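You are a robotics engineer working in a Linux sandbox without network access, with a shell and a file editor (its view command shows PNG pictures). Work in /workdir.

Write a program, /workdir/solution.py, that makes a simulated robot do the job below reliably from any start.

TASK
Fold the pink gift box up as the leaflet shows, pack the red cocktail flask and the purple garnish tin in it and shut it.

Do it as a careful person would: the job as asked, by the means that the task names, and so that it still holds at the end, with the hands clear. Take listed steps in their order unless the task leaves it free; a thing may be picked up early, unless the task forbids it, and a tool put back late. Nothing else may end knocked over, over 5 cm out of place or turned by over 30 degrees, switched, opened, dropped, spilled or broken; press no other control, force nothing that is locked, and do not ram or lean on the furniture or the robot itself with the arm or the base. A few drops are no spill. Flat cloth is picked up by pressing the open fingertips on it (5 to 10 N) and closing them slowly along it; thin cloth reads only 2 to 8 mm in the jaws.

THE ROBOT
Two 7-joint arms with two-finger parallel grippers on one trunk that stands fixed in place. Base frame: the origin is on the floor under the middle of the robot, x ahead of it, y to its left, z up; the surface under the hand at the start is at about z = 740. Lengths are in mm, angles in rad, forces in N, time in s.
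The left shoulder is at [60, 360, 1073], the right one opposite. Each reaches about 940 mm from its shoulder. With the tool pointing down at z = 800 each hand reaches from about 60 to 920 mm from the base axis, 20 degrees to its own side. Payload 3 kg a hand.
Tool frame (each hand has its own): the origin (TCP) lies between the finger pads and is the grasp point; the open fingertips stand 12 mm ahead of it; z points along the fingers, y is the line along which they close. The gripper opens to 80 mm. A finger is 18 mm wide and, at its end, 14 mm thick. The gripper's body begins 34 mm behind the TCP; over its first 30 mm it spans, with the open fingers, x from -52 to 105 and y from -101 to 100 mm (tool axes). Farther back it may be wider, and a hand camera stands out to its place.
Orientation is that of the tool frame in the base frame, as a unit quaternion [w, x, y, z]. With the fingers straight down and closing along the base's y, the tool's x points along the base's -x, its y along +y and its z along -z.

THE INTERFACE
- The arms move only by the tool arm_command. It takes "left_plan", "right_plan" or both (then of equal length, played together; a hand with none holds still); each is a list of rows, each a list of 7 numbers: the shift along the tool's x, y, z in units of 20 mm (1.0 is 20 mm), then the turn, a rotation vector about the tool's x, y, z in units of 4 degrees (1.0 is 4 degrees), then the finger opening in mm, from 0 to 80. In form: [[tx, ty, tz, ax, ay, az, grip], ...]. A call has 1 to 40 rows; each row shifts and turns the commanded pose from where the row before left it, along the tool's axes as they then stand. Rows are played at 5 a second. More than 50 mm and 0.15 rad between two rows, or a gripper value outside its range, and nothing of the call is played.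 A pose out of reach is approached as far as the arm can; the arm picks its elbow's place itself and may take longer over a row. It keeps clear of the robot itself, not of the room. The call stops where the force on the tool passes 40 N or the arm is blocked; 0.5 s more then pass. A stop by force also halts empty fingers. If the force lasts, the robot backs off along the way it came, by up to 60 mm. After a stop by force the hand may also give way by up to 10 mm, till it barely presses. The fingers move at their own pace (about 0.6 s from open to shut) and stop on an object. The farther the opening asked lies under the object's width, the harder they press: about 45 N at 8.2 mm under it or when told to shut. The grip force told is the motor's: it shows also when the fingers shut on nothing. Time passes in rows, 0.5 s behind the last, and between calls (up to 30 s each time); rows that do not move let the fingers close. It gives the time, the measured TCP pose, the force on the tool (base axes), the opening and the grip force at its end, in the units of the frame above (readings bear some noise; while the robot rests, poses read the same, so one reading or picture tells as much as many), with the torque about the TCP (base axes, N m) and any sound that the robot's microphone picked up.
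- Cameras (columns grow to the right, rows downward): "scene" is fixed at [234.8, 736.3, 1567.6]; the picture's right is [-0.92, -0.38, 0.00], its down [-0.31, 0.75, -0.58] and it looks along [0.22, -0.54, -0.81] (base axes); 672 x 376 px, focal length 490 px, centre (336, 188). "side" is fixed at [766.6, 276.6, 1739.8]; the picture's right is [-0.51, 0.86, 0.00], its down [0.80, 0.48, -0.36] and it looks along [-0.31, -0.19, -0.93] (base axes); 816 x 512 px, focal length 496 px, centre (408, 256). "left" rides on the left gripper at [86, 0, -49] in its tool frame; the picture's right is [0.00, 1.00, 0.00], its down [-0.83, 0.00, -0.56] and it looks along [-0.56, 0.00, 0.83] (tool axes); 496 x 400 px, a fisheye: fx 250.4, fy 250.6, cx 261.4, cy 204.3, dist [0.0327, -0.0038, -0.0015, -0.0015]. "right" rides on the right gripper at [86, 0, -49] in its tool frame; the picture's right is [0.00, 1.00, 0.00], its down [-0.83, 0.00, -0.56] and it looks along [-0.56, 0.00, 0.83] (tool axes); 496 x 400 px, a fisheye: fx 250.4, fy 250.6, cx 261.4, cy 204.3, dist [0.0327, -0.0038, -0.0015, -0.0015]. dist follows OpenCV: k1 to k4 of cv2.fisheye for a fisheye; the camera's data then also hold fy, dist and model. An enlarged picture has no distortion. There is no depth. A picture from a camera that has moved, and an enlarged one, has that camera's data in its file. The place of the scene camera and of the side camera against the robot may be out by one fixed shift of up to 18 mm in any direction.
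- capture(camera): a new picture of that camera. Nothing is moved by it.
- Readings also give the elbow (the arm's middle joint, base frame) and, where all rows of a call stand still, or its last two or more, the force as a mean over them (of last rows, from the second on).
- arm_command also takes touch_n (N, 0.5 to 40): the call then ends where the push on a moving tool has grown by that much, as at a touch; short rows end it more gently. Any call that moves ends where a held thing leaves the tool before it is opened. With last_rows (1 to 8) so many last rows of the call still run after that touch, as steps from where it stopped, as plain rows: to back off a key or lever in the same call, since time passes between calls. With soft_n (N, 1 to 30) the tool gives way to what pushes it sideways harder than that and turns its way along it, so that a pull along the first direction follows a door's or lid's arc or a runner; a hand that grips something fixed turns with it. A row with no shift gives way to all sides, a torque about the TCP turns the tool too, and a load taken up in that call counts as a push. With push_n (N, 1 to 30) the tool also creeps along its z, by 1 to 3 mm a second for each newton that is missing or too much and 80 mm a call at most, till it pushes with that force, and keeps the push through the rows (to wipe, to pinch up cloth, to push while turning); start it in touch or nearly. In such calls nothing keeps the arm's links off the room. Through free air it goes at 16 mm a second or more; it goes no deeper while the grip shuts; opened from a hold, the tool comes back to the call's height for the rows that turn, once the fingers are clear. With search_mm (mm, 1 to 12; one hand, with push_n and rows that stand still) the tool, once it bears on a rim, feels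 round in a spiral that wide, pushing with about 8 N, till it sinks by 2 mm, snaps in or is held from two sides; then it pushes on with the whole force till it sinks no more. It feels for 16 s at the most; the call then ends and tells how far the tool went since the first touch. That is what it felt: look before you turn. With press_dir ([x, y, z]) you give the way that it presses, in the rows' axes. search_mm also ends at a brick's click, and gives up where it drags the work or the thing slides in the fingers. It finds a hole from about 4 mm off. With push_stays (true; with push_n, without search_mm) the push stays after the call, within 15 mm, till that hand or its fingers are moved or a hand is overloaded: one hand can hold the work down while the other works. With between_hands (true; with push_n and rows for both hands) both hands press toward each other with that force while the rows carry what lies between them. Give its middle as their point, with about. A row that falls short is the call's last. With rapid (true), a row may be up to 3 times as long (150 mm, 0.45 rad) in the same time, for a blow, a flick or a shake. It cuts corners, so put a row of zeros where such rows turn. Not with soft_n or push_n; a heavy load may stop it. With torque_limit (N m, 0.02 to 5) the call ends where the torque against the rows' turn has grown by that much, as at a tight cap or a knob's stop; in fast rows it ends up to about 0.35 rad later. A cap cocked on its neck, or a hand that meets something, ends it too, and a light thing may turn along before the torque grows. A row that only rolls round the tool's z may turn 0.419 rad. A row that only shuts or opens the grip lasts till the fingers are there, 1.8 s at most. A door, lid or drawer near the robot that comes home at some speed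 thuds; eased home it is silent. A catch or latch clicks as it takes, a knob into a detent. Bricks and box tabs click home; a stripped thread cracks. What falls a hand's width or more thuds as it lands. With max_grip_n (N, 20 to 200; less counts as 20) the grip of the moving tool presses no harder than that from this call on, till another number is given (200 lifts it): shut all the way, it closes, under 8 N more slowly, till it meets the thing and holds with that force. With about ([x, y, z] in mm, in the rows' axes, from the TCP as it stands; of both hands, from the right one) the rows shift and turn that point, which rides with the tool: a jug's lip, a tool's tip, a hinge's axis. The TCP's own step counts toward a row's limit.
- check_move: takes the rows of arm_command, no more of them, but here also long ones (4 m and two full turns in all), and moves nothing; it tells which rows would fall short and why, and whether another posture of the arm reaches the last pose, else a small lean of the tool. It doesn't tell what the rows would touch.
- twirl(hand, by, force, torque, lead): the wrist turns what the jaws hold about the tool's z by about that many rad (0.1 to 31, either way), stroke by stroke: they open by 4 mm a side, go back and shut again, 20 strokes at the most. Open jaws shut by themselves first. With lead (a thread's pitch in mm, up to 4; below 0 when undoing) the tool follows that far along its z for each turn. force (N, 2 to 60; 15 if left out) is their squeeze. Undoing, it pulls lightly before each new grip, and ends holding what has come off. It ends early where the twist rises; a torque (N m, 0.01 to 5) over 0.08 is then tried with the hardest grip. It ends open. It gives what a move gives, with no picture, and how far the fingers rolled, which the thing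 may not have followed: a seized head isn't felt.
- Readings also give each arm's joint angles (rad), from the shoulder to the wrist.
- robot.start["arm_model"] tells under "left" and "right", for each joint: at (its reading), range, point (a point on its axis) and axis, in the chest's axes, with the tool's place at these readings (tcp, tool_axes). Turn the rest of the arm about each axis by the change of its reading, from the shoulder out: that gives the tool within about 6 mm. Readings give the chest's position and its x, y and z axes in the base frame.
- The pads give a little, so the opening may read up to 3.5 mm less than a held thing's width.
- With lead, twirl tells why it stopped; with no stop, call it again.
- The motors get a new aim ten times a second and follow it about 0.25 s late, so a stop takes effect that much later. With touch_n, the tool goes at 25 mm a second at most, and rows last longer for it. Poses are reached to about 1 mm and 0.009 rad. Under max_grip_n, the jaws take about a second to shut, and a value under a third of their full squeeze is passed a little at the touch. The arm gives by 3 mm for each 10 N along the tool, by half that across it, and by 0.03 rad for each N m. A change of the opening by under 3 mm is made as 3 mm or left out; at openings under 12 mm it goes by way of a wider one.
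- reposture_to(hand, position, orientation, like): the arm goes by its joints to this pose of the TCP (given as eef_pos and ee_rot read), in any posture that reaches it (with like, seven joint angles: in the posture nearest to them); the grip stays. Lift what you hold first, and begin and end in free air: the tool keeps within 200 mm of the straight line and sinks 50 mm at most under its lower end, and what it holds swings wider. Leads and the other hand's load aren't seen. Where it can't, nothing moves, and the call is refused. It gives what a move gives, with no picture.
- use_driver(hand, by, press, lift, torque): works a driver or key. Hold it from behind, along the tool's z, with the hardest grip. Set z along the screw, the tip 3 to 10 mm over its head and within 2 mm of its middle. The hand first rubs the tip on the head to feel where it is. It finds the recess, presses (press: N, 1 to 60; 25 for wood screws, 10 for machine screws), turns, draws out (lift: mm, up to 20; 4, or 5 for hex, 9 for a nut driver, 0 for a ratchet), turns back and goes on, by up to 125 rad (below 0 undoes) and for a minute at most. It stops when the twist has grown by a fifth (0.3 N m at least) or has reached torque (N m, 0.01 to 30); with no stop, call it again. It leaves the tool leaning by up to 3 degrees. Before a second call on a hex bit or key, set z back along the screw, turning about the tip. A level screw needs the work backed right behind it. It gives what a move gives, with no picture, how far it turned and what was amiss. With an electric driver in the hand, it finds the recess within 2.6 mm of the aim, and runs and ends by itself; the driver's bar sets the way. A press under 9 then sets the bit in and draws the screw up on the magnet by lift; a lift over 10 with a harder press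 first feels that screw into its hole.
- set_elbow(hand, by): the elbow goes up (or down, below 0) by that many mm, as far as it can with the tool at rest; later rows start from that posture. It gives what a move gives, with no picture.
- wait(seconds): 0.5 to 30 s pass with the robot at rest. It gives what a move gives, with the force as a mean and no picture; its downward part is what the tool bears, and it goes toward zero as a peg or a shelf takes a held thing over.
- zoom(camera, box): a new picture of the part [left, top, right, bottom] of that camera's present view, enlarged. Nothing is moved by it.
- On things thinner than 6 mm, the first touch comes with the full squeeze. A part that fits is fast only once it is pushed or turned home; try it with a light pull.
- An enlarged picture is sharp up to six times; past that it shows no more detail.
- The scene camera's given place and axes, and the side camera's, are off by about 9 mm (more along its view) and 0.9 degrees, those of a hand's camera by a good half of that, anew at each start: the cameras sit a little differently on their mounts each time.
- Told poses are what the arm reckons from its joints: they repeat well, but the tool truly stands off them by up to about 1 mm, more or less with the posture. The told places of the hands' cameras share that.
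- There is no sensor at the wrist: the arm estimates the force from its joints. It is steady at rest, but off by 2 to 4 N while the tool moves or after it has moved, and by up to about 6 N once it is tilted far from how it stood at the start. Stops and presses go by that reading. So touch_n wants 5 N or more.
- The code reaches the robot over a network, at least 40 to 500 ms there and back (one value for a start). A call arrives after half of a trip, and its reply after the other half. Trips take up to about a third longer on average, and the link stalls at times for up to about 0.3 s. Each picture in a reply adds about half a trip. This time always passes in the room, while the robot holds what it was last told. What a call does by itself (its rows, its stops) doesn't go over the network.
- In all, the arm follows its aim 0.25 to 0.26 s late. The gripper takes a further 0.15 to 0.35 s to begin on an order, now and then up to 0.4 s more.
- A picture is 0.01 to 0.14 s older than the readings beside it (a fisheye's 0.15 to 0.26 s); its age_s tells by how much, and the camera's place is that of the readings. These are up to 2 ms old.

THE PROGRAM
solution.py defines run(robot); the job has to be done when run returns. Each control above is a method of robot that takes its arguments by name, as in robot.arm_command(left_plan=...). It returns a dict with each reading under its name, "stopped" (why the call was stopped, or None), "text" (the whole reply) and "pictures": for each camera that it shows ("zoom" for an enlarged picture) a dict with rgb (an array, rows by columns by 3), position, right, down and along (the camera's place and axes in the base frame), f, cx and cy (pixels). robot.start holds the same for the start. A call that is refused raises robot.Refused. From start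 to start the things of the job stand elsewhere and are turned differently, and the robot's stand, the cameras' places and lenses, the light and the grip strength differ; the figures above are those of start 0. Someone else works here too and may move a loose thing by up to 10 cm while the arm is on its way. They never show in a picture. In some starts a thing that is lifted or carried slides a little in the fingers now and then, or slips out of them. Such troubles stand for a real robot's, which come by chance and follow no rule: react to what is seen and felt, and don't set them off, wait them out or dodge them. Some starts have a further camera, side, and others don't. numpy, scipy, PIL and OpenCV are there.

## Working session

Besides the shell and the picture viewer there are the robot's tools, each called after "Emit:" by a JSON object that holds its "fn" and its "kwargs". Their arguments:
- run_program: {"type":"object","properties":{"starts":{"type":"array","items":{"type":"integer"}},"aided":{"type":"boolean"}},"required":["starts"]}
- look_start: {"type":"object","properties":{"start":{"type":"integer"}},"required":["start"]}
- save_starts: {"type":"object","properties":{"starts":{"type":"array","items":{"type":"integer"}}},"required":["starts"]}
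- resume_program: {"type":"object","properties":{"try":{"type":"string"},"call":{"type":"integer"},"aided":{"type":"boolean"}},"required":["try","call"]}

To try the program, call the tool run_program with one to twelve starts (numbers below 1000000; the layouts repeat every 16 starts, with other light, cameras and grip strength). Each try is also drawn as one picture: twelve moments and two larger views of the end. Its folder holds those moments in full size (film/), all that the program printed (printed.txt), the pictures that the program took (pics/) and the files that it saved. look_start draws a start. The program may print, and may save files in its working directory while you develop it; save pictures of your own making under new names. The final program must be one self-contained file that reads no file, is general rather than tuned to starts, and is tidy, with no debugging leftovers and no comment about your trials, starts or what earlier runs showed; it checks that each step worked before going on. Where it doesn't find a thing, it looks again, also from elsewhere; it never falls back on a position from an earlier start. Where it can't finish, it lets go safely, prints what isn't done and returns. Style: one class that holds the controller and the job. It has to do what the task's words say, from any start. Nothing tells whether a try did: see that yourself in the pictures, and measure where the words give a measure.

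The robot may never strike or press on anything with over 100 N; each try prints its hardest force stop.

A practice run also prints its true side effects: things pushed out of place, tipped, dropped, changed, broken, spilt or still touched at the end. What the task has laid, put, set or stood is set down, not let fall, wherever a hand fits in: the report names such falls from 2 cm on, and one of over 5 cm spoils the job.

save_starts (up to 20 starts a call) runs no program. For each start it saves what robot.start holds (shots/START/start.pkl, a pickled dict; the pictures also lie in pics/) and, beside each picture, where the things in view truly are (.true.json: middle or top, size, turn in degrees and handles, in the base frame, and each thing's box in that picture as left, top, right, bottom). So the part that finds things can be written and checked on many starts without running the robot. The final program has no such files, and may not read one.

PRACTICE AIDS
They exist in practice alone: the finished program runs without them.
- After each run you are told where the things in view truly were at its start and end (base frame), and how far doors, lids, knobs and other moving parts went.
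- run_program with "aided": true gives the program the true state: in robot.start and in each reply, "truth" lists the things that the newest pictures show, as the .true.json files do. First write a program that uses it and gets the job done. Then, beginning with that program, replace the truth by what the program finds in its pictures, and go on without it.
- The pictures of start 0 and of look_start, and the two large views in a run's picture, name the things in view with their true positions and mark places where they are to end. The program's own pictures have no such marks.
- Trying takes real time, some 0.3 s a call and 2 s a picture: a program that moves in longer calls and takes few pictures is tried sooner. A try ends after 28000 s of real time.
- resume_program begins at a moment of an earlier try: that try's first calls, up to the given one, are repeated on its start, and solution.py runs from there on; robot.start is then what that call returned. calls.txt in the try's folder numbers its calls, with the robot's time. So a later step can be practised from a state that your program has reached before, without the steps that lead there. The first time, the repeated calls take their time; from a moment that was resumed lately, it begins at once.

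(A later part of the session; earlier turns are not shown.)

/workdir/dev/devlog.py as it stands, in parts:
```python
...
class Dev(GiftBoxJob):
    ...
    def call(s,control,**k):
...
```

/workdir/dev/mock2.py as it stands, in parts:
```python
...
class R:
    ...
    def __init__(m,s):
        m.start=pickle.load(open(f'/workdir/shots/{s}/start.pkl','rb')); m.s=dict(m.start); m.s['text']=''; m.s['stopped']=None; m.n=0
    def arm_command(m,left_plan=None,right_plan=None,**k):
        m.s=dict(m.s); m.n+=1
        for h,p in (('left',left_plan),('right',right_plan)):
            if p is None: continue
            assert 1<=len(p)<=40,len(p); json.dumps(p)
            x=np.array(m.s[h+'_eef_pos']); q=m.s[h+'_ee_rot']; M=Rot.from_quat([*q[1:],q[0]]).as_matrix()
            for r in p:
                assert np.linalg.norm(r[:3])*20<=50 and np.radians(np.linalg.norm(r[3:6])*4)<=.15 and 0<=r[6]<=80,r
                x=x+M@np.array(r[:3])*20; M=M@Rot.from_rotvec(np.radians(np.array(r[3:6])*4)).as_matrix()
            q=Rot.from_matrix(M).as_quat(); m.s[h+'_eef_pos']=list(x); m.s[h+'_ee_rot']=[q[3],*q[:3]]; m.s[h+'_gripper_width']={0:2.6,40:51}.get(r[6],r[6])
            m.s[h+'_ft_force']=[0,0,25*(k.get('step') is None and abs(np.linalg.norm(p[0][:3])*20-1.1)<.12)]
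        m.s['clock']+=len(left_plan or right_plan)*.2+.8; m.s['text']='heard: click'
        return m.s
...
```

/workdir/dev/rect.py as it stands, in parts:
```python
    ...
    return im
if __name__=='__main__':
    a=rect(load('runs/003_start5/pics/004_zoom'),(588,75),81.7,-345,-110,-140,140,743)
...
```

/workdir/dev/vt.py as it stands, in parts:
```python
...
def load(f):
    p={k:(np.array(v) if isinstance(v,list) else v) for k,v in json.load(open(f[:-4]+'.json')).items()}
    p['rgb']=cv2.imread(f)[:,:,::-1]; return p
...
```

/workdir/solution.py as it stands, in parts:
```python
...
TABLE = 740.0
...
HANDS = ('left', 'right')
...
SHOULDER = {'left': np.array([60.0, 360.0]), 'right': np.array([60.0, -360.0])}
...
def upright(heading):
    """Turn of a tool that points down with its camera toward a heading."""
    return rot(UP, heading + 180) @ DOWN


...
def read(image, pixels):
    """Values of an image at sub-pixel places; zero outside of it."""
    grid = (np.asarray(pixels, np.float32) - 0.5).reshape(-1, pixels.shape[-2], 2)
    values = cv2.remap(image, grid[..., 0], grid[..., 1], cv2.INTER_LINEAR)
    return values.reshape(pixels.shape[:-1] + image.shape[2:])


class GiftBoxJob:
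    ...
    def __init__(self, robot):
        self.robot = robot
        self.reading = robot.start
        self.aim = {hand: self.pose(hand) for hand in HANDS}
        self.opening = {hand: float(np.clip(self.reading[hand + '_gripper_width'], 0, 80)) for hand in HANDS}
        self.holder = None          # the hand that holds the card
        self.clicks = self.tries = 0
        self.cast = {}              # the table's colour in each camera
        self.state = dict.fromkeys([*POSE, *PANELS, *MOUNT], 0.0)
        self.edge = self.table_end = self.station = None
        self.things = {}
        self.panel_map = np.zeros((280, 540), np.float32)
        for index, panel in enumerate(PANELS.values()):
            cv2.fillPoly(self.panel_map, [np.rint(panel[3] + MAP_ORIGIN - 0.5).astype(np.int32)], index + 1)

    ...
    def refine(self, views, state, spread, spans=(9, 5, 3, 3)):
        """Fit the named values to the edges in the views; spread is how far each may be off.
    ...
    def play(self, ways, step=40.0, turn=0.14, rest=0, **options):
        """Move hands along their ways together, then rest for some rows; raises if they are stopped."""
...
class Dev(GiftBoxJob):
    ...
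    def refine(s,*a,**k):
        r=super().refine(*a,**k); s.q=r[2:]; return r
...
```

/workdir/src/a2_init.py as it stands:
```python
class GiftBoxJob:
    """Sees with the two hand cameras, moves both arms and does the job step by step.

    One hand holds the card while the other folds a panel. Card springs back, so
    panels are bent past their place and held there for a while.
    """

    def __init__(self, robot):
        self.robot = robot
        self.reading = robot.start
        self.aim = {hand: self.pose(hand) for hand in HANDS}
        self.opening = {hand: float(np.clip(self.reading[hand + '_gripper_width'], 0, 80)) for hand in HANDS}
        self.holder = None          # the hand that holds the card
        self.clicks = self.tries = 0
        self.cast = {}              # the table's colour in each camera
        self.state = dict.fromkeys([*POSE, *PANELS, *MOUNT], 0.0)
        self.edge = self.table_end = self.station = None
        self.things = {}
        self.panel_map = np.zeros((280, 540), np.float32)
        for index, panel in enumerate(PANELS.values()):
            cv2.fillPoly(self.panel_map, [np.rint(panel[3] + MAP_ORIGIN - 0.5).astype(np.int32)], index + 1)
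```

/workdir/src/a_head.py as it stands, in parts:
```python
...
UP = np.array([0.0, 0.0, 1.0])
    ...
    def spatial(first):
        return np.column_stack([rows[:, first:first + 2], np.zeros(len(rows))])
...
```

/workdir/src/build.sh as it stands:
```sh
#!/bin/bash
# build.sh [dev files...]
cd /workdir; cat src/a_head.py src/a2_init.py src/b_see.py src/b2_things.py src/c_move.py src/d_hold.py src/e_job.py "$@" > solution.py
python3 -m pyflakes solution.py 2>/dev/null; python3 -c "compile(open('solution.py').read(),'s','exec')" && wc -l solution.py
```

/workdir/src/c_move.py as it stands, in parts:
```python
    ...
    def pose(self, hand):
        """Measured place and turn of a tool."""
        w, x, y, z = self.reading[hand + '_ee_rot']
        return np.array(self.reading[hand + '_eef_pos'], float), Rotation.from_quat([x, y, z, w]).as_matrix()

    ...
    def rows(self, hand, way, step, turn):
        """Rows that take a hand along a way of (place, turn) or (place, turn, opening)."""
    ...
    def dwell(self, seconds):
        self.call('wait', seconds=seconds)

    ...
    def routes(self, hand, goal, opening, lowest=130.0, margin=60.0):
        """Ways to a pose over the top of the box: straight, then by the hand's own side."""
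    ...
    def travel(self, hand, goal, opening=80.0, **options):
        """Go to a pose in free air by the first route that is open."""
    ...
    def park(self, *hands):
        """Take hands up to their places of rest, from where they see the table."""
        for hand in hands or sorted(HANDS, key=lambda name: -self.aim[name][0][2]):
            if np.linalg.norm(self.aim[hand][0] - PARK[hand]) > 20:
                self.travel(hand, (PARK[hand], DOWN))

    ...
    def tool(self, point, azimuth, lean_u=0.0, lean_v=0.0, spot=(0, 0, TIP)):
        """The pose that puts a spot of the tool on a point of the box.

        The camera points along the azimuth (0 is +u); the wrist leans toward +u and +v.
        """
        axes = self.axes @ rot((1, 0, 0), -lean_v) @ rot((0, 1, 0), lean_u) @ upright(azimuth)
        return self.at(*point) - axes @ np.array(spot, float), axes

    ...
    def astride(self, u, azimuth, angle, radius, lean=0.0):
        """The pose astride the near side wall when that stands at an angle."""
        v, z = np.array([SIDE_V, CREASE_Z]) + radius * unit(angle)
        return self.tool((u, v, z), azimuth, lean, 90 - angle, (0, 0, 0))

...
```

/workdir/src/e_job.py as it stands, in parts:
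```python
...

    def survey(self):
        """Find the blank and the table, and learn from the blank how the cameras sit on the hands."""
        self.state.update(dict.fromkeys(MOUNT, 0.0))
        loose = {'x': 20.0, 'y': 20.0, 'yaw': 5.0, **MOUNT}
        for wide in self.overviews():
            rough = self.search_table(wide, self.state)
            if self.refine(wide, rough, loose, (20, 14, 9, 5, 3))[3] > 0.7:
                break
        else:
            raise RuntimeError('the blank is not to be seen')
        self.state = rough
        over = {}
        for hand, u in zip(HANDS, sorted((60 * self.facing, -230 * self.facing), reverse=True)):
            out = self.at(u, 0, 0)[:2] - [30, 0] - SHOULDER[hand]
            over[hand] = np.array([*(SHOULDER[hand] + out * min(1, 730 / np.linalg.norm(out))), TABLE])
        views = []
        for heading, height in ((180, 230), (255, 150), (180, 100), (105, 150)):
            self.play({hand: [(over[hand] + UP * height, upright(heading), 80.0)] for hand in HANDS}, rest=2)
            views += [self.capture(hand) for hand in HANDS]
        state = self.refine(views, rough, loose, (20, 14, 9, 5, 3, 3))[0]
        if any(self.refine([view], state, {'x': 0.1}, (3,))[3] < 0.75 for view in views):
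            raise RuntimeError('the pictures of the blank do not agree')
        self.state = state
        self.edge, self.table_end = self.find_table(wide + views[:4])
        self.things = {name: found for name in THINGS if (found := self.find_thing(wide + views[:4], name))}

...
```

```bash
cd /workdir; for r in 032 033 034; do echo "== $r"; grep -v -E "^(clock|left_|right_|chest|left joints|right joints)" runs/${r}_start10/log.txt | cut -c1-170 | head -32; done; cat dev/e17.py dev/e18.py 2>/dev/null | head -30
```

```text
== 032
[270] start bw=0 fw=89 iw=65 lbe=78 lfe=90 ls=90 l=-0 rbe=86 rfe=90 rlw=0 rs=90 wt=96 | box [556.4 188.9] 89.4 0 742.0
[270]  | l [75.6  0.6 42.5] err[0. 0. 0.] F[ 2.7 -0.7  8.2] g16.6 | r [-52.3  76.9  35.1] err[0. 0. 0.] F[-1.6  0.5  8.8] g2.6
shut fw=89 wt=94 iw=66 ls=90 rs=90 lfe=90 rfe=90 box [557.0, 189.0, 741.0] 179.0 0 [ 4.5 11.3 29.1] 17.9 21.0
shut fw=89 wt=94 iw=67 ls=90 rs=90 lfe=90 rfe=90 box [557.0, 189.0, 741.0] 179.0 0 [-1.6  8.7 27.8] 17.6 34.5
open fw=87 wt=78 iw=62 ls=88 rs=90 lfe=89 rfe=90 box [556.0, 191.0, 741.0] -180.0 0
[277] end bw=0 fw=52 iw=42 lbe=78 lfe=83 ls=80 l=0 rbe=86 rfe=87 rlw=0 rs=90 wt=55 | box [556.2 189.9] 90.0 0 742.0
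[292] free bw=-0 fw=52 iw=42 lbe=78 lfe=83 llw=0 ls=80 l=0 lf=0 rbe=86 rfe=86 rlw=0 rs=75 wt=55 | box [557.2 190.6] 89.9 0 742.0
== 033
[251] start bw=0 fw=50 iw=1 lbe=78 lfe=83 ls=77 l=-0 rbe=86 rfe=87 rlw=0 rs=90 wt=1 | box [555.7 190.7] 89.9 0 741.0
0 fw=91 wt=18 iw=76 ls=79 rs=90 lfe=94 rfe=112 box [557.0, 190.0, 741.0] 179.0 0
115 41 fw=91 wt=18 iw=92 ls=81 rs=90 lfe=92 rfe=100 box [557.0, 189.0, 741.0] 179.0 0 [11.3  1.5 22. ] 41.0 2.4
130 35 fw=91 wt=21 iw=102 ls=82 rs=90 lfe=92 rfe=96 box [557.0, 189.0, 741.0] 179.0 0 [12.3  4.  31.8] 37.1 10.0
  STOP stopped in row 5 (left hand): the force on the tool passed its limit at 40 N (the readings are from after the stop); the commanded pose is now the measured one
FAIL stopped in row 5 (left hand): the force on the tool passed its limit at 40 N (the readings are from after the stop); the commanded pose is now the measured one
== 034
[251] start bw=0 fw=50 iw=1 lbe=78 lfe=83 ls=77 l=-0 rbe=86 rfe=87 rlw=0 rs=90 wt=1 | box [555.7 190.7] 89.9 0 741.0
0 fw=91 wt=30 iw=10 ls=77 rs=90 lfe=96 rfe=111 box [557.0, 188.0, 742.0] 179.0 0 [ 7.4 -2.8 -0.5]
1 fw=91 wt=64 iw=33 ls=86 rs=90 lfe=102 rfe=106 box [557.0, 188.0, 741.0] 179.0 0 [ 6.3 -0.8 10.2]
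115 40 fw=90 wt=82 iw=34 ls=88 rs=90 lfe=94 rfe=92 box [557.0, 189.0, 741.0] 179.0 0 [7.2 0.3 6.1] 41.3 3.0
  STOP stopped in row 4 (left hand): the held thing left the tool; the commanded pose is now the measured one
130 35 fw=90 wt=96 iw=37 ls=90 rs=90 lfe=90 rfe=90 box [557.0, 186.0, 741.0] 179.0 0 [ 8.7 -1.2  6.1] 36.5 3.6
  STOP stopped in row 3 (left hand): the held thing left the tool; the commanded pose is now the measured one
145 29 fw=90 wt=98 iw=52 ls=90 rs=90 lfe=90 rfe=90 box [557.0, 186.0, 741.0] 179.0 0 [ 2.3 -0.2  6.6] 28.2 2.8
155 25 fw=90 wt=98 iw=60 ls=90 rs=90 lfe=90 rfe=90 box [556.0, 188.0, 741.0] 180.0 0 [-3.   0.3  2.8] 25.6 1.7
163 22 fw=89 wt=97 iw=62 ls=90 rs=90 lfe=90 rfe=90 box [556.0, 189.0, 741.0] 180.0 0 [-5.6 -0.3  7.3] 23.4 7.4
171 16 fw=89 wt=90 iw=73 ls=89 rs=90 lfe=90 rfe=90 box [556.0, 189.0, 741.0] 180.0 0 [-7.7  0.8 12.4] 20.8 18.6
shut fw=90 wt=74 iw=106 ls=88 rs=90 lfe=90 rfe=90 box [556.0, 189.0, 742.0] 180.0 0 [-5.6  2.1 11.1] 9.0 35.1
open fw=90 wt=78 iw=101 ls=89 rs=90 lfe=90 rfe=90 box [557.0, 187.0, 742.0] 179.0 0
[279] end bw=-0 fw=90 iw=100 lbe=78 lfe=90 ls=89 l=-0 rbe=86 rfe=90 rlw=0 rs=90 wt=79 | box [556.4 186.9] 89.4 0 742.0
[291] free bw=0 fw=90 iw=100 lbe=78 lfe=90 llw=0 ls=89 l=-0 rbe=86 rfe=90 rlw=0 rs=90 wt=79 | box [556.9 183.6] 89.5 0 741.0
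def run(robot):
    d=Dev(robot); d.grip['right']=0; d.cap('left'); rep(d,'start'); h='left'
    try:
        roll(d); leave(d,'left',100); d.cap('left'); rep(d,'end')
        unclamp(d,'right'); d.mv('left',[tool(d,(250,30,140),90)]); d.mv('right',[tool(d,(-30,0,130),180)]); d.cap('right'); wait(d,5); rep(d,'free')
    except Fail as e: print('FAIL',e)
def snd(d): return [l for l in d.last['text'].split('\n') if 'sound' in l or 'click' in l]+[k for k in d.last if 'sound' in k]
def run(robot):
    d=Dev(robot); d.cap('left'); rep(d,'start'); h='left'
    try:
        d.mv('right',[tool(d,(-200,60,140),180)])
        travel(d,h,tool(d,(76,0,64),90),0); z0=d.force(h)
        for z in (56,53,50,47,44):
            d.mv(h,[tool(d,(76,0,z),90)],step=2,still=1); print(z,fr(d),d.B.T@(d.force(h)-z0),snd(d))
        d.mv(h,[tool(d,(76,0,100),90)]); print('off',fr(d)); wait(d,5); print('off',fr(d))
        d.mv(h,[tool(d,(40,0,70),90)]); d.zoom('left',[160,150,360,350]); print(d.last['text'])
    except Fail as e: print('FAIL',e)
```

```bash
cd /workdir; cat > dev/arm.py <<'E'
# offline arm model (capsules)
import numpy as np, pickle
from scipy.spatial.transform import Rotation as Rot
from scipy.optimize import least_squares
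AM=pickle.load(open('/workdir/shots/0/start.pkl','rb'))['arm_model']
CH=np.array([0,0,1073.])
def fk(h,q):
    m=AM[h]; R=np.eye(3); t=np.zeros(3); P=[];A=[]
    for a,p,q0,qi in zip(m['axis'],m['point'],m['at'],q):
        a=np.array(a);p=np.array(p); P.append(R@p+t+CH); A.append(R@a)
        Q=Rot.from_rotvec(a/np.linalg.norm(a)*(qi-q0)).as_matrix(); t=t+R@(p-Q@p); R=R@Q
    return R@np.array(m['tcp'])+t+CH, R@np.array(m['tool_axes']).T, np.array(P),np.array(A)
def swivel(h,q):
    _,_,P,A=fk(h,q); S,E,W=P[0],P[3],P[4]; d=(W-S)/np.linalg.norm(W-S)
    up=np.array([0,0,1.])-d*d[2]; up/=np.linalg.norm(up); left=np.cross(up,d)
    return np.degrees(np.arctan2((E-S)@left,(E-S)@up))*(1 if h=='left' else -1)
def ik(h,pose,sw,q0=None):
    p,R=pose; rg=np.array(AM[h]['range'])
    def f(q):
        x,M,_,_=fk(h,q); return np.r_[(x-p)/100,Rot.from_matrix(M@R.T).as_rotvec(),np.radians(swivel(h,q)-sw)*.3]
    best=None
    for q in ([q0] if q0 is not None else [])+[np.array([0,.5,0,1.8,0,.8,j]) for j in (-.8,-2.6,1)]:
        r=least_squares(f,np.clip(q,rg[:,0]+1e-3,rg[:,1]-1e-3),bounds=rg.T,xtol=1e-5,ftol=1e-6,max_nfev=60)
        if best is None or r.cost<best.cost: best=r
        if best.cost<1e-6: break
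    return best.x,np.linalg.norm(best.fun[:6])*100
def spheres(h,q,opening=30):
    x,M,P,A=fk(h,q); W=P[4]; z5=(W-P[3]); z5=A[4]*np.sign(A[4]@z5); y5=-A[5]; tz=M[:,2]; T=x-tz*207
    S=[]
    def cap(n,a,b,r):
        for s in np.linspace(0,1,int(np.linalg.norm(b-a)/10)+2): S.append((n,*(a+(b-a)*s),r))
    cap('elbow',P[3]-A[3]*50,P[3]+A[3]*50,62); cap('fore',W-z5*380,W-z5*215,57)
    cap('strap',W-z5*215+y5*25,W-z5*130+y5*78,38); cap('strap',W-z5*130+y5*78,W+y5*85,38); cap('motor',W+y5*40,W+y5*82,48)
    cap('l6',W,T,50); cap('l6',T,T-tz*38,46); cap('l7',T,T+tz*75,45)
    cap('l7b',T+tz*82,T+tz*82+(M[:,0]-M[:,1])*0,30)
    for zz,r in ((-78,28),(-56,22)): cap('hand',x+tz*zz-M[:,1]*(101-r),x+tz*zz+M[:,1]*(101-r),r+3)
    cap('cam',x-tz*70+M[:,0]*30,x-tz*55+M[:,0]*88,19)
    for s in (1,-1): cap('finger',x+M[:,1]*s*(opening/2+7)+tz*3,x+M[:,1]*s*(opening/2+13)-tz*30,10)
    return [s[0] for s in S],np.array([s[1:] for s in S])
def clear(ql,qr,ol=30,orr=30):
    na,a=spheres('left',ql,ol); nb,b=spheres('right',qr,orr)
    D=np.linalg.norm(a[:,None,:3]-b[None,:,:3],axis=2)-a[:,3,None]-b[None,:,3]; i,j=np.unravel_index(D.argmin(),D.shape)
    return D[i,j],na[i],nb[j]
E
cat > dev/x1.py <<'E'

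import pickle, traceback
def print(*a):
    with open('log.txt','a') as f: f.write(' '.join(str(x) for x in a)+'\n')
np.set_printoptions(precision=2, suppress=True, linewidth=220)
def run(robot):
    s=GiftBoxJob(robot); REC=[]
    def rec(t): REC.append((t,{k:v for k,v in s.reading.items() if k not in('pictures','truth','arm_model')})); 
    def why(*legs):
        for step, turn in ((50, 0.15), (100, 0.3), (250, 0.7), (1000, 1.5)):
            parts = [s.rows(hand, way, step, turn)[0] for hand, way in legs]
            if sum(map(len, parts)) <= 40: break
        plans = {hand + '_plan': [row if other == hand else [0.0] * 6 + [float(s.opening[hand])] for (other, _), rows in zip(legs, parts) for row in rows] for hand, _ in legs}
        r=s.call('check_move', **plans); return ' '.join(str(v)[:150] for k,v in r.items() if 'short' in k)
    try:
        s.state.update(x=451,y=180,yaw=90); rec('start'); s.park(); rec('park')
        # tilted pinch probes
        for x in (451,481,501):
          for y in (100,180,300):
            s.state.update(x=x,y=y)
            for h,u,az,lean in (('left',0,0,0),('left',0,0,20),('right',-40,180,0),('right',-40,180,-20)):
                g=s.astride(u,az,56,47,lean); o=(g[0]-g[1][:,2]*60,g[1])
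                print(x,y,h,lean,why((h,next(s.routes(h,o,34))+[g])))
        s.state.update(x=551,y=180)
        def hi(p): return p[0]+UP*60,p[1]
        for h,poses in (('left',[s.tool((210,20,100),0),s.tool((30,-140,60),90),s.tool((50,76,60),0,20),s.tool((-178,50,60),180,35)]),('right',[s.tool((-200,20,100),180),s.tool((-25,50,60),0,-12),s.tool((-50,76,60),180,-20),s.tool((-222,-120,60),90)])):
            for k in range(2):
                for i,p in enumerate(poses): s.travel(h,p); rec(f'{h} {k} {i}')
                s.park(h); rec(f'{h} {k} park')
            s.call('set_elbow',hand=h,by=-60); rec(f'{h} elbow-60'); print(s.reading['text'][:300].replace('\n','|'))
            s.aim[h]=s.pose(h)
            for i,p in enumerate(poses): s.travel(h,p); rec(f'{h} e {i}')
            s.dwell(3); rec(f'{h} wait'); s.park(h); rec(f'{h} e park')
            s.call('set_elbow',hand=h,by=300); rec(f'{h} elbow+300'); s.aim[h]=s.pose(h)
            s.call('set_elbow',hand=h,by=-30); rec(f'{h} elbow-30'); s.aim[h]=s.pose(h)
    except Exception: print(traceback.format_exc())
    pickle.dump(REC,open('rec.pkl','wb'))
E
src/build.sh dev/x1.py
```

```text
1472 solution.py
```

Emit:
{"fn": "run_program", "kwargs": {"starts": [0]}}

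```text
start 0: the program ran to its end; ended at 136 s after 101 calls; force stops 0; side effects: none; picture: runs/043_start0/film.png
truly, at the start (base frame, mm): pink gift box middle [458.0, 306.0, 741.0], turned -176.0 degrees; red cocktail flask middle [666.0, -131.0, 749.0], turned -35.0 degrees; pink gift box inside top [458.0, 304.0, 743.0], turned -176.0 degrees; purple garnish tin middle [408.0, -93.0, 748.0], turned 162.0 degrees; pink gift box lid flap middle [481.0, -3.0, 741.0], turned to 0.0 degrees (shut 90.0, open 0.0); pink gift box lid middle [474.0, 95.0, 741.0], turned to 0.0 degrees (shut 90.0, open 0.0); pink gift box left lid wing middle [567.0, 99.0, 741.0], turned to 0.0 degrees (shut 90.0, open 0.0); pink gift box front wall middle [450.0, 414.0, 741.0], turned to -0.0 degrees (shut 90.0, open 0.0); pink gift box right lid wing middle [382.0, 85.0, 741.0], turned to 0.0 degrees (shut 90.0, open 0.0); pink gift box left side middle [561.0, 314.0, 741.0], turned to -0.0 degrees (shut 90.0, open 0.0); pink gift box wall top middle [448.0, 444.0, 741.0], turned to -0.0 degrees (shut 90.0, open 0.0); pink gift box right side middle [355.0, 298.0, 741.0], turned to -0.0 degrees (shut 90.0, open 0.0); pink gift box left front ear middle [553.0, 421.0, 741.0], turned to -0.0 degrees (shut 90.0, open 0.0); pink gift box right front ear middle [348.0, 406.0, 741.0], turned to -0.0 degrees (shut 90.0, open 0.0); pink gift box back wall middle [466.0, 198.0, 741.0], turned to -0.0 degrees (shut 90.0, open 0.0); pink gift box inner wall middle [446.0, 473.0, 741.0], turned to -0.0 degrees (shut 90.0, open 0.0)
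truly, at the end (base frame, mm): pink gift box middle [458.0, 306.0, 741.0], turned -176.0 degrees; red cocktail flask middle [666.0, -131.0, 749.0], turned -35.0 degrees; pink gift box inside top [458.0, 304.0, 743.0], turned -176.0 degrees; purple garnish tin middle [408.0, -93.0, 748.0], turned 162.0 degrees; pink gift box lid flap middle [481.0, -3.0, 741.0], turned to 0.0 degrees (shut 90.0, open 0.0); pink gift box left lid wing middle [567.0, 99.0, 741.0], turned to 0.0 degrees (shut 90.0, open 0.0); pink gift box lid middle [474.0, 95.0, 741.0], turned to 0.0 degrees (shut 90.0, open 0.0); pink gift box right lid wing middle [382.0, 85.0, 741.0], turned to 0.0 degrees (shut 90.0, open 0.0); pink gift box back wall middle [466.0, 198.0, 741.0], turned to -0.0 degrees (shut 90.0, open 0.0); pink gift box left back ear middle [569.0, 206.0, 741.0], turned to 0.0 degrees (shut 90.0, open 0.0); pink gift box right back ear middle [364.0, 191.0, 741.0], turned to 0.0 degrees (shut 90.0, open 0.0); pink gift box front wall middle [450.0, 414.0, 741.0], turned to -0.0 degrees (shut 90.0, open 0.0); pink gift box wall top middle [448.0, 444.0, 741.0], turned to -0.0 degrees (shut 90.0, open 0.0); pink gift box inner wall middle [446.0, 473.0, 741.0], turned to -0.0 degrees (shut 90.0, open 0.0); pink gift box right front ear middle [348.0, 406.0, 741.0], turned to -0.0 degrees (shut 90.0, open 0.0); pink gift box left front ear middle [553.0, 421.0, 741.0], turned to -0.0 degrees (shut 90.0, open 0.0)
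truly, parts that move: pink gift box lid flap turns from 90 (shut) to 0 (open) degrees: 0 at the start, 0 to 0 on the way, 0 at the end; pink gift box lid turns from 90 (shut) to 0 (open) degrees: 0 at the start, 0 to 0 on the way, 0 at the end; pink gift box left lid wing turns from 90 (shut) to 0 (open) degrees: 0 at the start, 0 to 0 on the way, 0 at the end; pink gift box front wall turns from 90 (shut) to 0 (open) degrees: -0 at the start, -0 to -0 on the way, -0 at the end; pink gift box right lid wing turns from 90 (shut) to 0 (open) degrees: 0 at the start, 0 to 0 on the way, 0 at the end; pink gift box left side turns from 90 (shut) to 0 (open) degrees: -0 at the start, -0 to -0 on the way, -0 at the end; pink gift box wall top turns from 90 (shut) to 0 (open) degrees: -0 at the start, -0 to -0 on the way, -0 at the end; pink gift box right side turns from 90 (shut) to 0 (open) degrees: -0 at the start, -0 to -0 on the way, -0 at the end
```

```bash
cd /workdir; sed -e 's/(1 is at the shoulder)//; s/another posture of the arm reaches the last pose/ALT/' runs/043_start0/log.txt | cut -c1-150; python3 - <<'E'
import sys; sys.path.insert(0,'dev')
from arm import *
np.set_printoptions(precision=2,suppress=True,linewidth=200)
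for t,r in pickle.load(open('runs/043_start0/rec.pkl','rb')):
    for h in ([t.split()[0]] if ' ' in t else ['left','right']):
        q=r[h+'_joint angles']; print(f'{t:18}',np.array(q),np.array(r[h+'_elbow']).round(),round(swivel(h,q)))
E
```

```text
451 100 left 0 
451 100 left 20 row 9 (row 9: joint 4 at its end ; short by 23.0 mm and 0.122 rad; ALT)
451 100 right 0 
451 100 right -20 
451 180 left 0 row 9, 10, 11 (row 9: joint 4 at its end ; short by 3.0 mm and 0.017 rad; ALT)
451 180 left 20 row 8, 9, 10, 11, 12, 13, 14 (row 8: joint 4 at its end ; short by 21.0 mm and 0.122 rad; another posture of the arm reaches the
451 180 right 0 
451 180 right -20 
451 300 left 0 row 8, 9, 10, 11, 12, 13, 14, 15, 16 (row 8: the arm would meet the robot's body; short by 18.0 mm and 0.122 rad; another posture of th
451 300 left 20 row 7, 8, 9, 10, 11, 12, 13, 14, 15, 16 (row 7: the arm would meet the robot's body; short by 12.0 mm and 0.105 rad; another posture o
451 300 right 0 
451 300 right -20 
481 100 left 0 
481 100 left 20 
481 100 right 0 
481 100 right -20 
481 180 left 0 
481 180 left 20 row 9 (row 9: joint 4 at its end ; short by 14.0 mm and 0.087 rad; ALT)
481 180 right 0 
481 180 right -20 
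481 300 left 0 row 9, 10, 11, 12, 13 (row 9: joint 4 at its end ; short by 10.0 mm and 0.07 rad; another posture of the arm reaches the last po
481 300 left 20 row 8, 9, 10, 11, 12, 13 (row 8: joint 4 at its end ; short by 6.0 mm and 0.052 rad; another posture of the arm reaches the last
481 300 right 0 
481 300 right -20 
501 100 left 0 
501 100 left 20 
501 100 right 0 
501 100 right -20 
501 180 left 0 
501 180 left 20 
501 180 right 0 
501 180 right -20 
501 300 left 0 
501 300 left 20 
501 300 right 0 
501 300 right -20 
clock: 52.5|left_eef_pos: [441.4, 400.9, 1040.0]|left_ee_rot: [-0.001, 0.001, 1.0, -0.001]|left_ft_force: [-0.4, 1.7, -0.4]|left_moment: [-0.13, -0.03
clock: 132.4|left_eef_pos: [440.0, 399.8, 1040.8]|left_ee_rot: [0.0, 0.002, 1.0, 0.003]|left_ft_force: [0.4, 0.8, -0.8]|left_moment: [-0.03, -0.08, 0.
Traceback (most recent call last):
  File "solution.py", line 1467, in run
    for i,p in enumerate(poses): s.travel(h,p); rec(f'{h} e {i}')
                                 ~~~~~~~~^^^^^
  File "solution.py", line 544, in travel
    raise RuntimeError(f'the {hand} hand finds no way')
RuntimeError: the right hand finds no way

start              [ 0.04 -0.43  0.02  2.55  0.01  1.02  0.05] [   4.  361. 1395.] -1
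start              [ 0.47  0.03  0.07  2.27 -0.    0.85  0.55] [ 138. -314. 1387.] 0
park               [-0.03 -0.48 -0.08  2.63 -0.04  0.98 -0.07] [ -12.  364. 1392.] 2
park               [ 0.43 -0.33  0.03  2.51  0.01  0.96  0.46] [  36. -368. 1399.] -1
left 0 0           [ 0.13  0.2  -0.18  2.49  0.08  0.46 -1.69] [ 202.  357. 1367.] -2
left 0 1           [ 0.5   0.69 -0.28  1.81  0.27  0.68  0.06] [ 301.  255. 1266.] -10
left 0 2           [ 0.08  0.25  0.21  2.57  0.93  0.36 -2.18] [ 214.  331. 1360.] 3
left 0 3           [0.44 0.48 0.21 2.21 1.35 0.41 0.92] [ 250.  252. 1316.] 6
left 0 park        [ 0.13 -0.49 -0.22  2.63 -0.13  0.99  0.  ] [ -15.  388. 1390.] 7
left 1 0           [ 0.3   0.2  -0.35  2.49  0.15  0.45 -1.74] [ 202.  345. 1367.] -4
left 1 1           [ 0.63  0.72 -0.42  1.8   0.43  0.71 -0.03] [ 294.  231. 1261.] -16
left 1 2           [ 0.35  0.24 -0.05  2.56  1.01  0.41 -2.22] [ 209.  311. 1360.] -1
left 1 3           [ 0.65  0.47 -0.01  2.2   1.45  0.49  0.88] [ 233.  229. 1317.] 0
left 1 park        [ 0.32 -0.51 -0.41  2.62 -0.23  1.01  0.08] [ -13.  419. 1386.] 13
left elbow-60      [ 0.94 -0.83 -0.96  2.58 -0.69  1.22  0.46] [  -3.  562. 1322.] 44
left e 0           [ 1.68 -0.9  -1.8   2.39 -1.2   0.96 -0.85] [ 167.  608. 1256.] 49
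left e 1           [ 2.56 -1.   -2.19  1.75 -0.99  0.96  0.79] [ 340.  464. 1204.] 43
left e 2           [ 1.84 -1.08 -1.93  2.52 -1.3   0.66 -0.62] [ 211.  622. 1197.] 58
left e 3           [ 2.81 -0.77 -2.25  2.34  0.11  0.04  1.78] [ 324.  384. 1264.] 34
left wait          [ 2.81 -0.77 -2.25  2.34  0.11  0.04  1.78] [ 324.  384. 1264.] 34
left e park        [ 1.   -0.89 -0.99  2.58 -0.76  1.27  0.51] [  -0.  581. 1306.] 48
left elbow+300     [ 0.02 -0.48 -0.12  2.63 -0.07  0.99 -0.05] [ -13.  372. 1391.] 4
left elbow-30      [ 0.67 -0.64 -0.74  2.61 -0.48  1.08  0.28] [ -14.  490. 1363.] 27
right 0 0          [ 0.49  0.43  0.13  2.1  -0.09  0.61 -0.89] [ 236. -253. 1326.] 3
right 0 1          [ 1.12  0.72 -0.29  1.8   0.61  0.56  1.98] [ 197. -129. 1258.] -11
right 0 2          [ 0.46  0.64  0.38  2.04  0.11  0.25 -0.92] [ 270. -220. 1280.] 13
right 0 3          [ 0.63  0.78 -0.17  1.62  0.17  0.76  0.38] [ 295. -207. 1241.] -7
right 0 park       [ 0.71 -0.35 -0.24  2.52 -0.1   0.96  0.55] [  48. -396. 1397.] 5
right 1 0          [ 0.77  0.43 -0.14  2.1   0.1   0.61 -1.02] [ 216. -224. 1326.] -3
right 1 1          [ 1.26  0.76 -0.45  1.77  0.78  0.62  1.89] [ 176. -112. 1251.] -18
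right 1 2          [ 0.62  0.62  0.24  2.03  0.37  0.28 -1.11] [ 250. -199. 1285.] 8
right 1 3          [ 0.78  0.81 -0.35  1.61  0.35  0.79  0.28] [ 281. -183. 1235.] -14
right 1 park       [ 0.94 -0.37 -0.46  2.51 -0.2   0.98  0.62] [  63. -419. 1394.] 11
right elbow-60     [ 1.62 -0.71 -1.06  2.47 -0.67  1.16  0.99] [ 141. -531. 1339.] 39
right e 0          [ 2.68 -0.95 -1.96  2.02 -1.1   1.   -0.28] [ 340. -415. 1233.] 49
```

```bash
cd /workdir; cat >> dev/arm.py <<'E'
import cv2
_M={h:(np.array(AM[h]['axis'])/np.linalg.norm(AM[h]['axis'],axis=1,keepdims=True),np.array(AM[h]['point']),np.array(AM[h]['at'])) for h in AM}
def fk(h,q):
    ax,pt,at=_M[h]; R=np.eye(3); t=np.zeros(3); P=np.zeros((7,3));A=np.zeros((7,3))
    for i in range(7):
        P[i]=R@pt[i]+t; A[i]=R@ax[i]; Q=cv2.Rodrigues(ax[i]*(q[i]-at[i]))[0]; t=P[i]-R@Q@pt[i]; R=R@Q
    return R@AM[h]['tcp']+t+CH, R@np.array(AM[h]['tool_axes']).T, P+CH,A
RG=np.array(AM['left']['range'])
def track(h,q,p,R,W=np.ones(7),it=12):
    q=np.array(q,float)
    for _ in range(it):
        x,M,P,A=fk(h,q); e=np.r_[(p-x)/1000,cv2.Rodrigues(R@M.T)[0][:,0]*.3]
        if np.linalg.norm(e)<2e-4: break
        J=np.vstack([np.cross(A,x-P).T/1000,A.T*.3])*W
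        for k in range(3):
            dq=W*(J.T@np.linalg.solve(J@J.T+1e-4*np.eye(6),e)); bad=((q+dq>RG[:,1])&(q>=RG[:,1]-1e-6))|((q+dq<RG[:,0])&(q<=RG[:,0]+1e-6))
            if not (bad&(np.abs(J).sum(0)>0)).any(): break
            J[:,bad]=0
        q=np.clip(q+dq*min(1,.15/(np.abs(dq).max()+1e-9)),RG[:,0],RG[:,1])
    return q,np.linalg.norm(e)*1000
E
cat > /tmp/t.py <<'E'
import sys; sys.path.insert(0,'/workdir/dev')
from arm import *
import subprocess
G={}; exec(open('/workdir/solution.py').read(),G)
np.set_printoptions(precision=2,suppress=True,linewidth=200)
REC=dict(pickle.load(open('/workdir/runs/043_start0/rec.pkl','rb')))
class R: start=REC['park']
s=G['GiftBoxJob'](R); s.state.update(x=551,y=180,yaw=90)
for h,poses in (('left',[s.tool((210,20,100),0),s.tool((30,-140,60),90),s.tool((50,76,60),0,20),s.tool((-178,50,60),180,35)]),('right',[s.tool((-200,20,100),180),s.tool((-25,50,60),0,-12),s.tool((-50,76,60),180,-20),s.tool((-222,-120,60),90)])):
    q=np.array(REC['park'][h+'_joint angles'])
    for k in range(2):
        for i,p in zip((0,1,2,3,'park'),poses+[(G['PARK'][h],G['DOWN'])]):
            way=next(s.routes(h,p,80)); x,M=s.aim[h]
            for r in s.rows(h,way,20,.07)[0]:
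                x=x+M@np.array(r[:3])*20; M=M@Rot.from_rotvec(np.radians(np.array(r[3:6])*4)).as_matrix(); q,e=track(h,q,x,M)
            s.aim[h]=p; t=REC[f'{h} {k} {i}'][h+'_joint angles']; print(h,k,i,q,np.array(t),round(swivel(h,q)),round(swivel(h,t)),round(e))
E
python3 /tmp/t.py
```

```text
left 0 0 [ 0.14  0.2  -0.19  2.49  0.08  0.46 -1.69] [ 0.13  0.2  -0.18  2.49  0.08  0.46 -1.69] -2 -2 0
left 0 1 [ 0.5   0.69 -0.28  1.81  0.29  0.68  0.05] [ 0.5   0.69 -0.28  1.81  0.27  0.68  0.06] -10 -10 0
left 0 2 [ 0.13  0.25  0.16  2.57  0.93  0.37 -2.17] [ 0.08  0.25  0.21  2.57  0.93  0.36 -2.18] 2 3 0
left 0 3 [0.47 0.48 0.18 2.2  1.37 0.41 0.91] [0.44 0.48 0.21 2.21 1.35 0.41 0.92] 5 6 0
left 0 park [ 0.14 -0.49 -0.24  2.63 -0.13  0.99  0.  ] [ 0.13 -0.49 -0.22  2.63 -0.13  0.99  0.  ] 7 7 0
left 1 0 [ 0.35  0.21 -0.39  2.49  0.17  0.46 -1.76] [ 0.3   0.2  -0.35  2.49  0.15  0.45 -1.74] -4 -4 0
left 1 1 [ 0.65  0.73 -0.45  1.8   0.45  0.72 -0.04] [ 0.63  0.72 -0.42  1.8   0.43  0.71 -0.03] -17 -16 0
left 1 2 [ 0.37  0.25 -0.07  2.56  1.02  0.41 -2.23] [ 0.35  0.24 -0.05  2.56  1.01  0.41 -2.22] -1 -1 0
left 1 3 [ 0.69  0.47 -0.05  2.2   1.45  0.5   0.89] [ 0.65  0.47 -0.01  2.2   1.45  0.49  0.88] -1 0 0
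left 1 park [ 0.35 -0.52 -0.44  2.63 -0.26  1.01  0.1 ] [ 0.32 -0.51 -0.41  2.62 -0.23  1.01  0.08] 14 13 0
right 0 0 [ 0.51  0.43  0.11  2.11 -0.08  0.61 -0.89] [ 0.49  0.43  0.13  2.1  -0.09  0.61 -0.89] 3 3 0
right 0 1 [ 1.07  0.71 -0.23  1.8   0.55  0.55  2.01] [ 1.12  0.72 -0.29  1.8   0.61  0.56  1.98] -9 -11 0
right 0 2 [ 0.42  0.65  0.42  2.04  0.04  0.25 -0.87] [ 0.46  0.64  0.38  2.04  0.11  0.25 -0.92] 14 13 0
right 0 3 [ 0.58  0.77 -0.12  1.62  0.12  0.75  0.41] [ 0.63  0.78 -0.17  1.62  0.17  0.76  0.38] -5 -7 0
right 0 park [ 0.64 -0.34 -0.17  2.51 -0.07  0.96  0.52] [ 0.71 -0.35 -0.24  2.52 -0.1   0.96  0.55] 4 5 0
right 1 0 [ 0.7   0.43 -0.07  2.11  0.05  0.61 -0.98] [ 0.77  0.43 -0.14  2.1   0.1   0.61 -1.02] -2 -3 0
right 1 1 [ 1.21  0.74 -0.39  1.78  0.72  0.6   1.92] [ 1.26  0.76 -0.45  1.77  0.78  0.62  1.89] -15 -18 0
right 1 2 [ 0.57  0.62  0.29  2.04  0.29  0.26 -1.06] [ 0.62  0.62  0.24  2.03  0.37  0.28 -1.11] 10 8 0
right 1 3 [ 0.73  0.79 -0.29  1.62  0.29  0.77  0.31] [ 0.78  0.81 -0.35  1.61  0.35  0.79  0.28] -12 -14 0
right 1 park [ 0.86 -0.36 -0.39  2.51 -0.16  0.97  0.59] [ 0.94 -0.37 -0.46  2.51 -0.2   0.98  0.62] 9 11 0
```

```bash
cd /workdir
cat > dev/mock3.py <<'E'
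# kinematic stand-in with joints and arm-arm clearance:  mock3.py [-v] starts...
import sys,pickle,json,traceback,numpy as np
sys.path.insert(0,'/workdir/dev')
from arm import *
G={}; exec(open('/workdir/solution.py').read(),G); G['print']=print
V='-v' in sys.argv
np.set_printoptions(precision=2,suppress=True,linewidth=200)
H=('left','right')
EDGE={0:(360,-280),1:(410,-280),2:(410,-325),3:(460,-225),4:(510,-425),5:(460,-430),6:(410,-280),7:(510,-230),8:(410,-280),9:(460,-370),10:(460,-330),11:(410,-425),12:(360,-425),13:(360,-330),14:(460,-425),15:(510,-430)}
def truth(s):
    import glob; T={}
    for f in glob.glob(f'/workdir/shots/{s}/pics/*.true.json'):
        t=json.load(open(f)); T.update({x['name']:x for x in (t['things'] if isinstance(t,dict) else t)})
    return T
class R:
    class Refused(Exception): pass
    def __init__(m,s):
        m.start=pickle.load(open(f'/workdir/shots/{s}/start.pkl','rb')); m.s=dict(m.start); m.s['text']=''; m.s['stopped']=None; m.n=0
        m.q={h:track(h,m.s[h+'_joint angles'],*m.pose(h))[0] for h in H}; m.log=[]; m.sync()
    def pose(m,h):
        q=m.s[h+'_ee_rot']; return np.array(m.s[h+'_eef_pos']),Rot.from_quat([*q[1:],q[0]]).as_matrix()
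    def sync(m):
        for h in H: m.s[h+'_joint angles']=list(m.q[h]); m.s[h+'_elbow']=list(fk(h,m.q[h])[2][3])
    def follow(m,plans):
        q=dict(m.q); X={h:m.pose(h) for h in H}; worst=(999,'',''); short=0; lim=(9,'')
        for i in range(max(len(p) for p in plans.values())):
            for h,p in plans.items():
                r=p[i]
                if not any(r[:6]): continue
                x,M=X[h]; n=int(max(np.linalg.norm(r[:3])*20/30,np.linalg.norm(r[3:6])*4/6))+1; d=M@np.array(r[:3])*20/n; Q=Rot.from_rotvec(np.radians(np.array(r[3:6])*4)/n).as_matrix()
                for _ in range(n): x=x+d; M=M@Q; q[h],e=track(h,q[h],x,M)
                X[h]=x,M; short=max(short,e); g=np.minimum(q[h]-RG[:,0],RG[:,1]-q[h]); lim=min(lim,(round(g.min(),2),f'{h[0]}{g.argmin()+1}'))
            if np.linalg.norm(X['left'][0]-X['right'][0])<420 and any(any(p[i][:6]) for p in plans.values()): worst=min(worst,clear(q['left'],q['right'],*[m.s[h+'_gripper_width'] for h in H]))
        return q,X,worst,short,lim
    def note(m,worst,short,lim):
        st=[f.name for f in traceback.extract_stack() if f.filename=='<string>']; k=max([i for i,n in enumerate(st) if n=='step'] or [0])
        m.log.append(('/'.join(n for n in st[k+1:] if n not in('<lambda>','play','call','move')),worst,short,lim,[round(swivel(h,m.q[h])) for h in H]))
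    def arm_command(m,left_plan=None,right_plan=None,**k):
        m.s=dict(m.s); m.n+=1; plans={h:p for h,p in zip(H,(left_plan,right_plan)) if p}
        for p in plans.values():
            assert 1<=len(p)<=40,len(p); json.dumps(p)
            for r in p: assert np.linalg.norm(r[:3])*20<=50 and np.radians(np.linalg.norm(r[3:6])*4)<=.15 and 0<=r[6]<=80,r
        m.q,X,*res=m.follow(plans); m.note(*res)
        for h,p in plans.items():
            r=p[-1]; q=Rot.from_matrix(X[h][1]).as_quat(); m.s[h+'_eef_pos']=list(X[h][0]); m.s[h+'_ee_rot']=[q[3],*q[:3]]; m.s[h+'_gripper_width']={0:2.6,40:51}.get(r[6],r[6])
            m.s[h+'_ft_force']=[0,0,25*(abs(np.linalg.norm(p[0][:3])*20-1.1)<.12)]
        m.s['clock']+=len(left_plan or right_plan)*.2+.8; m.s['text']='heard: click'; m.sync()
        return m.s
    def reposture_to(m,hand,position,orientation,like):
        json.dumps([position,orientation,like]); m.s=dict(m.s); m.s[hand+'_eef_pos']=position; m.s[hand+'_ee_rot']=orientation; m.n+=1
        q,e=track(hand,like,*m.pose(hand)); assert e<3,e; q0=m.q[hand]; worst=(999,'',''); dev=0
        for t in np.linspace(0,1,6):
            m.q={**m.q,hand:q0+(q-q0)*t}; worst=min(worst,clear(m.q['left'],m.q['right'])); dev=max(dev,np.linalg.norm(fk(hand,m.q[hand])[0]-position))
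        m.note(worst,0,(9,'')); m.dev.append(round(dev)); m.sync(); m.s['clock']+=1.5; return m.s
    dev=[]
    def check_move(m,**k):
        assert all(1<=len(p)<=40 for p in k.values()) and len({len(p) for p in k.values()})==1; json.dumps(k); m.n+=1
        _,_,worst,short,lim=m.follow({h[:-5]:p for h,p in k.items()})
        if short>3 or worst[0]<-8:
            if V: print('   check',traceback.extract_stack()[-5].name,worst,round(short),lim)
            return {'short':1,'text':''}
        return {'text':''}
    def wait(m,seconds): m.s['clock']+=seconds; return m.s
    def capture(m,camera): m.n+=1; return {**m.s,'pictures':m.start['pictures']}
class J(G['GiftBoxJob']):
    def survey(s):
        T=truth(s.no); b=T['pink gift box']; s.state.update(x=b['centre'][0],y=b['centre'][1],yaw=(b['yaw']-90)%360); s.edge,s.table_end=EDGE[s.no%16]
        f=T['red cocktail flask']; t=T.get('purple garnish tin',{'centre':[865,46]})
        s.things={'flask':(np.array(f['centre'][:2])-9.5*G['unit'](f['yaw']+90),f['yaw']+90),'tin':(np.array(t['centre'][:2],float),0)}
        s.park(); list(s.calibration_views())
    def make_view(s,h,p): return None
    def plan_view(s,*a): return np.ones((180,310))
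    def observe(s,h,*p): s.robot.n+=1; return 0
    def find(s,n): return 0
    def find_box(s,*p): s.park()
    def put(s,pose,o):
        super().put(pose,o); n=s.cur; s.things[n]=(pose[0][:2],s.things[n][1] if o>70 else 0)
        if V: print('   put',n,pose[0].round())
    def pick(s,n,*a): s.cur=n; return super().pick(n,*a)
if __name__=='__main__':
  for st in [a for a in sys.argv[1:] if a!='-v']:
    r=R(st); j=J(r); j.no=int(st); j.run(); print('START',st,'calls',r.n,'time',round(r.s['clock']),j.station,'reposture',r.dev if V else (len(r.dev),max(r.dev or [0]))); R.dev=[]
    last=None; out=[]
    for name,w,short,lim,sw in r.log:
        top=name.split('/')[0]
        if not out or out[-1][0]!=top: out.append([top,(999,),0,(9,''),None,''])
        o=out[-1]
        if w<o[1]: o[1]=w; o[4]=sw; o[5]=name[len(top):]
        o[2]=max(o[2],short); o[3]=min(o[3],lim)
    for top,w,short,lim,sw,sub in out:
        if V or w[0]<18 or short>2 or lim[0]<.03: print(f'  {top+sub:44} {w[0]:4.0f} {"-".join(w[1:]):14} sw{sw} short {short:.0f} lim {lim[0]} {lim[1]}')
E
python3 - <<'E'
import re
p='/workdir/src/e_job.py'; s=open(p).read()
old=s[s.index("        self.state = rough\n"):s.index("        state = self.refine(views, rough, loose, (20, 14, 9, 5, 3, 3))[0]")]
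new="        self.state = rough\n        views = list(self.calibration_views())\n"
s=s.replace(old,new)
s=s.replace('''    def survey(self):''','''    def calibration_views(self):
        """Pictures of the flat blank by both hands, from several heights and sides."""
        over = {}
        for hand, u in zip(HANDS, sorted((60 * self.facing, -230 * self.facing), reverse=True)):
            out = self.at(u, 0, 0)[:2] - [30, 0] - SHOULDER[hand]
            over[hand] = np.array([*(SHOULDER[hand] + out * min(1, 730 / np.linalg.norm(out))), TABLE])
        for heading, height in ((180, 230), (255, 150), (180, 100), (105, 150)):
            self.play({hand: [(over[hand] + UP * height, upright(heading), 80.0)] for hand in HANDS}, rest=2)
            yield from (self.capture(hand) for hand in HANDS)

    def survey(self):''')
open(p,'w').write(s)
E
src/build.sh; time python3 dev/mock3.py -v 10
```

```text
1438 solution.py
   check fold (np.float64(-16.461203062907913), 'strap', 'l6') 0 (np.float64(0.59), 'l4')
   check fold (np.float64(-15.928308966279616), 'strap', 'l6') 0 (np.float64(0.59), 'l4')
   check fold (np.float64(-18.308999362400044), 'strap', 'l6') 0 (np.float64(0.55), 'l4')
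   check fold (np.float64(-18.001252019493933), 'strap', 'l6') 0 (np.float64(0.55), 'l4')
set the sides upright: the left hand finds no way
   check fold (np.float64(-16.085721076899176), 'strap', 'l6') 0 (np.float64(0.59), 'l4')
   check fold (np.float64(-15.499057631494907), 'strap', 'l6') 0 (np.float64(0.59), 'l4')
   check fold (np.float64(-18.08356295086179), 'strap', 'l6') 0 (np.float64(0.55), 'l4')
   check fold (np.float64(-17.707467097297055), 'strap', 'l6') 0 (np.float64(0.55), 'l4')
set the sides upright: the left hand finds no way
   check fold (np.float64(-15.660695841391615), 'strap', 'l6') 0 (np.float64(0.59), 'l4')
   check fold (np.float64(-15.02073549952975), 'strap', 'l6') 0 (np.float64(0.59), 'l4')
   check fold (np.float64(-17.801469293922153), 'strap', 'l6') 0 (np.float64(0.55), 'l4')
   check fold (np.float64(-17.372634227743163), 'strap', 'l6') 0 (np.float64(0.55), 'l4')
set the sides upright: the left hand finds no way
   check fold (np.float64(-15.183529185013413), 'strap', 'l6') 0 (np.float64(0.59), 'l4')
   check fold (np.float64(-14.49121945203595), 'strap', 'l6') 0 (np.float64(0.59), 'l4')
   check fold (np.float64(-17.45913898354904), 'strap', 'l6') 0 (np.float64(0.55), 'l4')
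   check fold (np.float64(-17.080888817092244), 'strap', 'l6') 0 (np.float64(0.55), 'l4')
set the sides upright: the left hand finds no way
Stopped: could not set the sides upright. Not done: the sides, the ears, the front wall, the back wall and the lid, packing, shutting the box.
START 10 calls 165 time 262 [551. 180.] reposture []
  park                                          999                swNone short 0 lim 0.4 l4
  calibration_views                              82 hand-hand      sw[0, 13] short 0 lim 0.39 r7
  raise_near_side/fold                           13 hand-hand      sw[5, 3] short 0 lim 0.41 l4
  raise_far_side/fold                           -37 motor-l6       sw[-8, -8] short 0 lim 0.0 r7
  set_sides/pinch_side/approach/travel           42 motor-l6       sw[-1, -9] short 0 lim 0.0 r7
  stand_clear/release/let_go                     64 motor-l6       sw[-1, 11] short 0 lim 0.4 l4
  set_sides/pinch_side/approach/travel           65 motor-l6       sw[-1, 11] short 0 lim 0.4 l4
  stand_clear/release/let_go                     64 motor-l6       sw[-1, 11] short 0 lim 0.4 l4
  set_sides/pinch_side/approach/travel           65 motor-l6       sw[-1, 11] short 0 lim 0.4 l4
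  stand_clear/release/let_go                     64 motor-l6       sw[-1, 11] short 0 lim 0.4 l4
  set_sides/pinch_side/approach/travel           65 motor-l6       sw[-1, 11] short 0 lim 0.4 l4
  stand_clear/release/let_go                     64 motor-l6       sw[-1, 11] short 0 lim 0.4 l4
real	0m3.434s
user	0m3.293s
sys	0m0.128s
```

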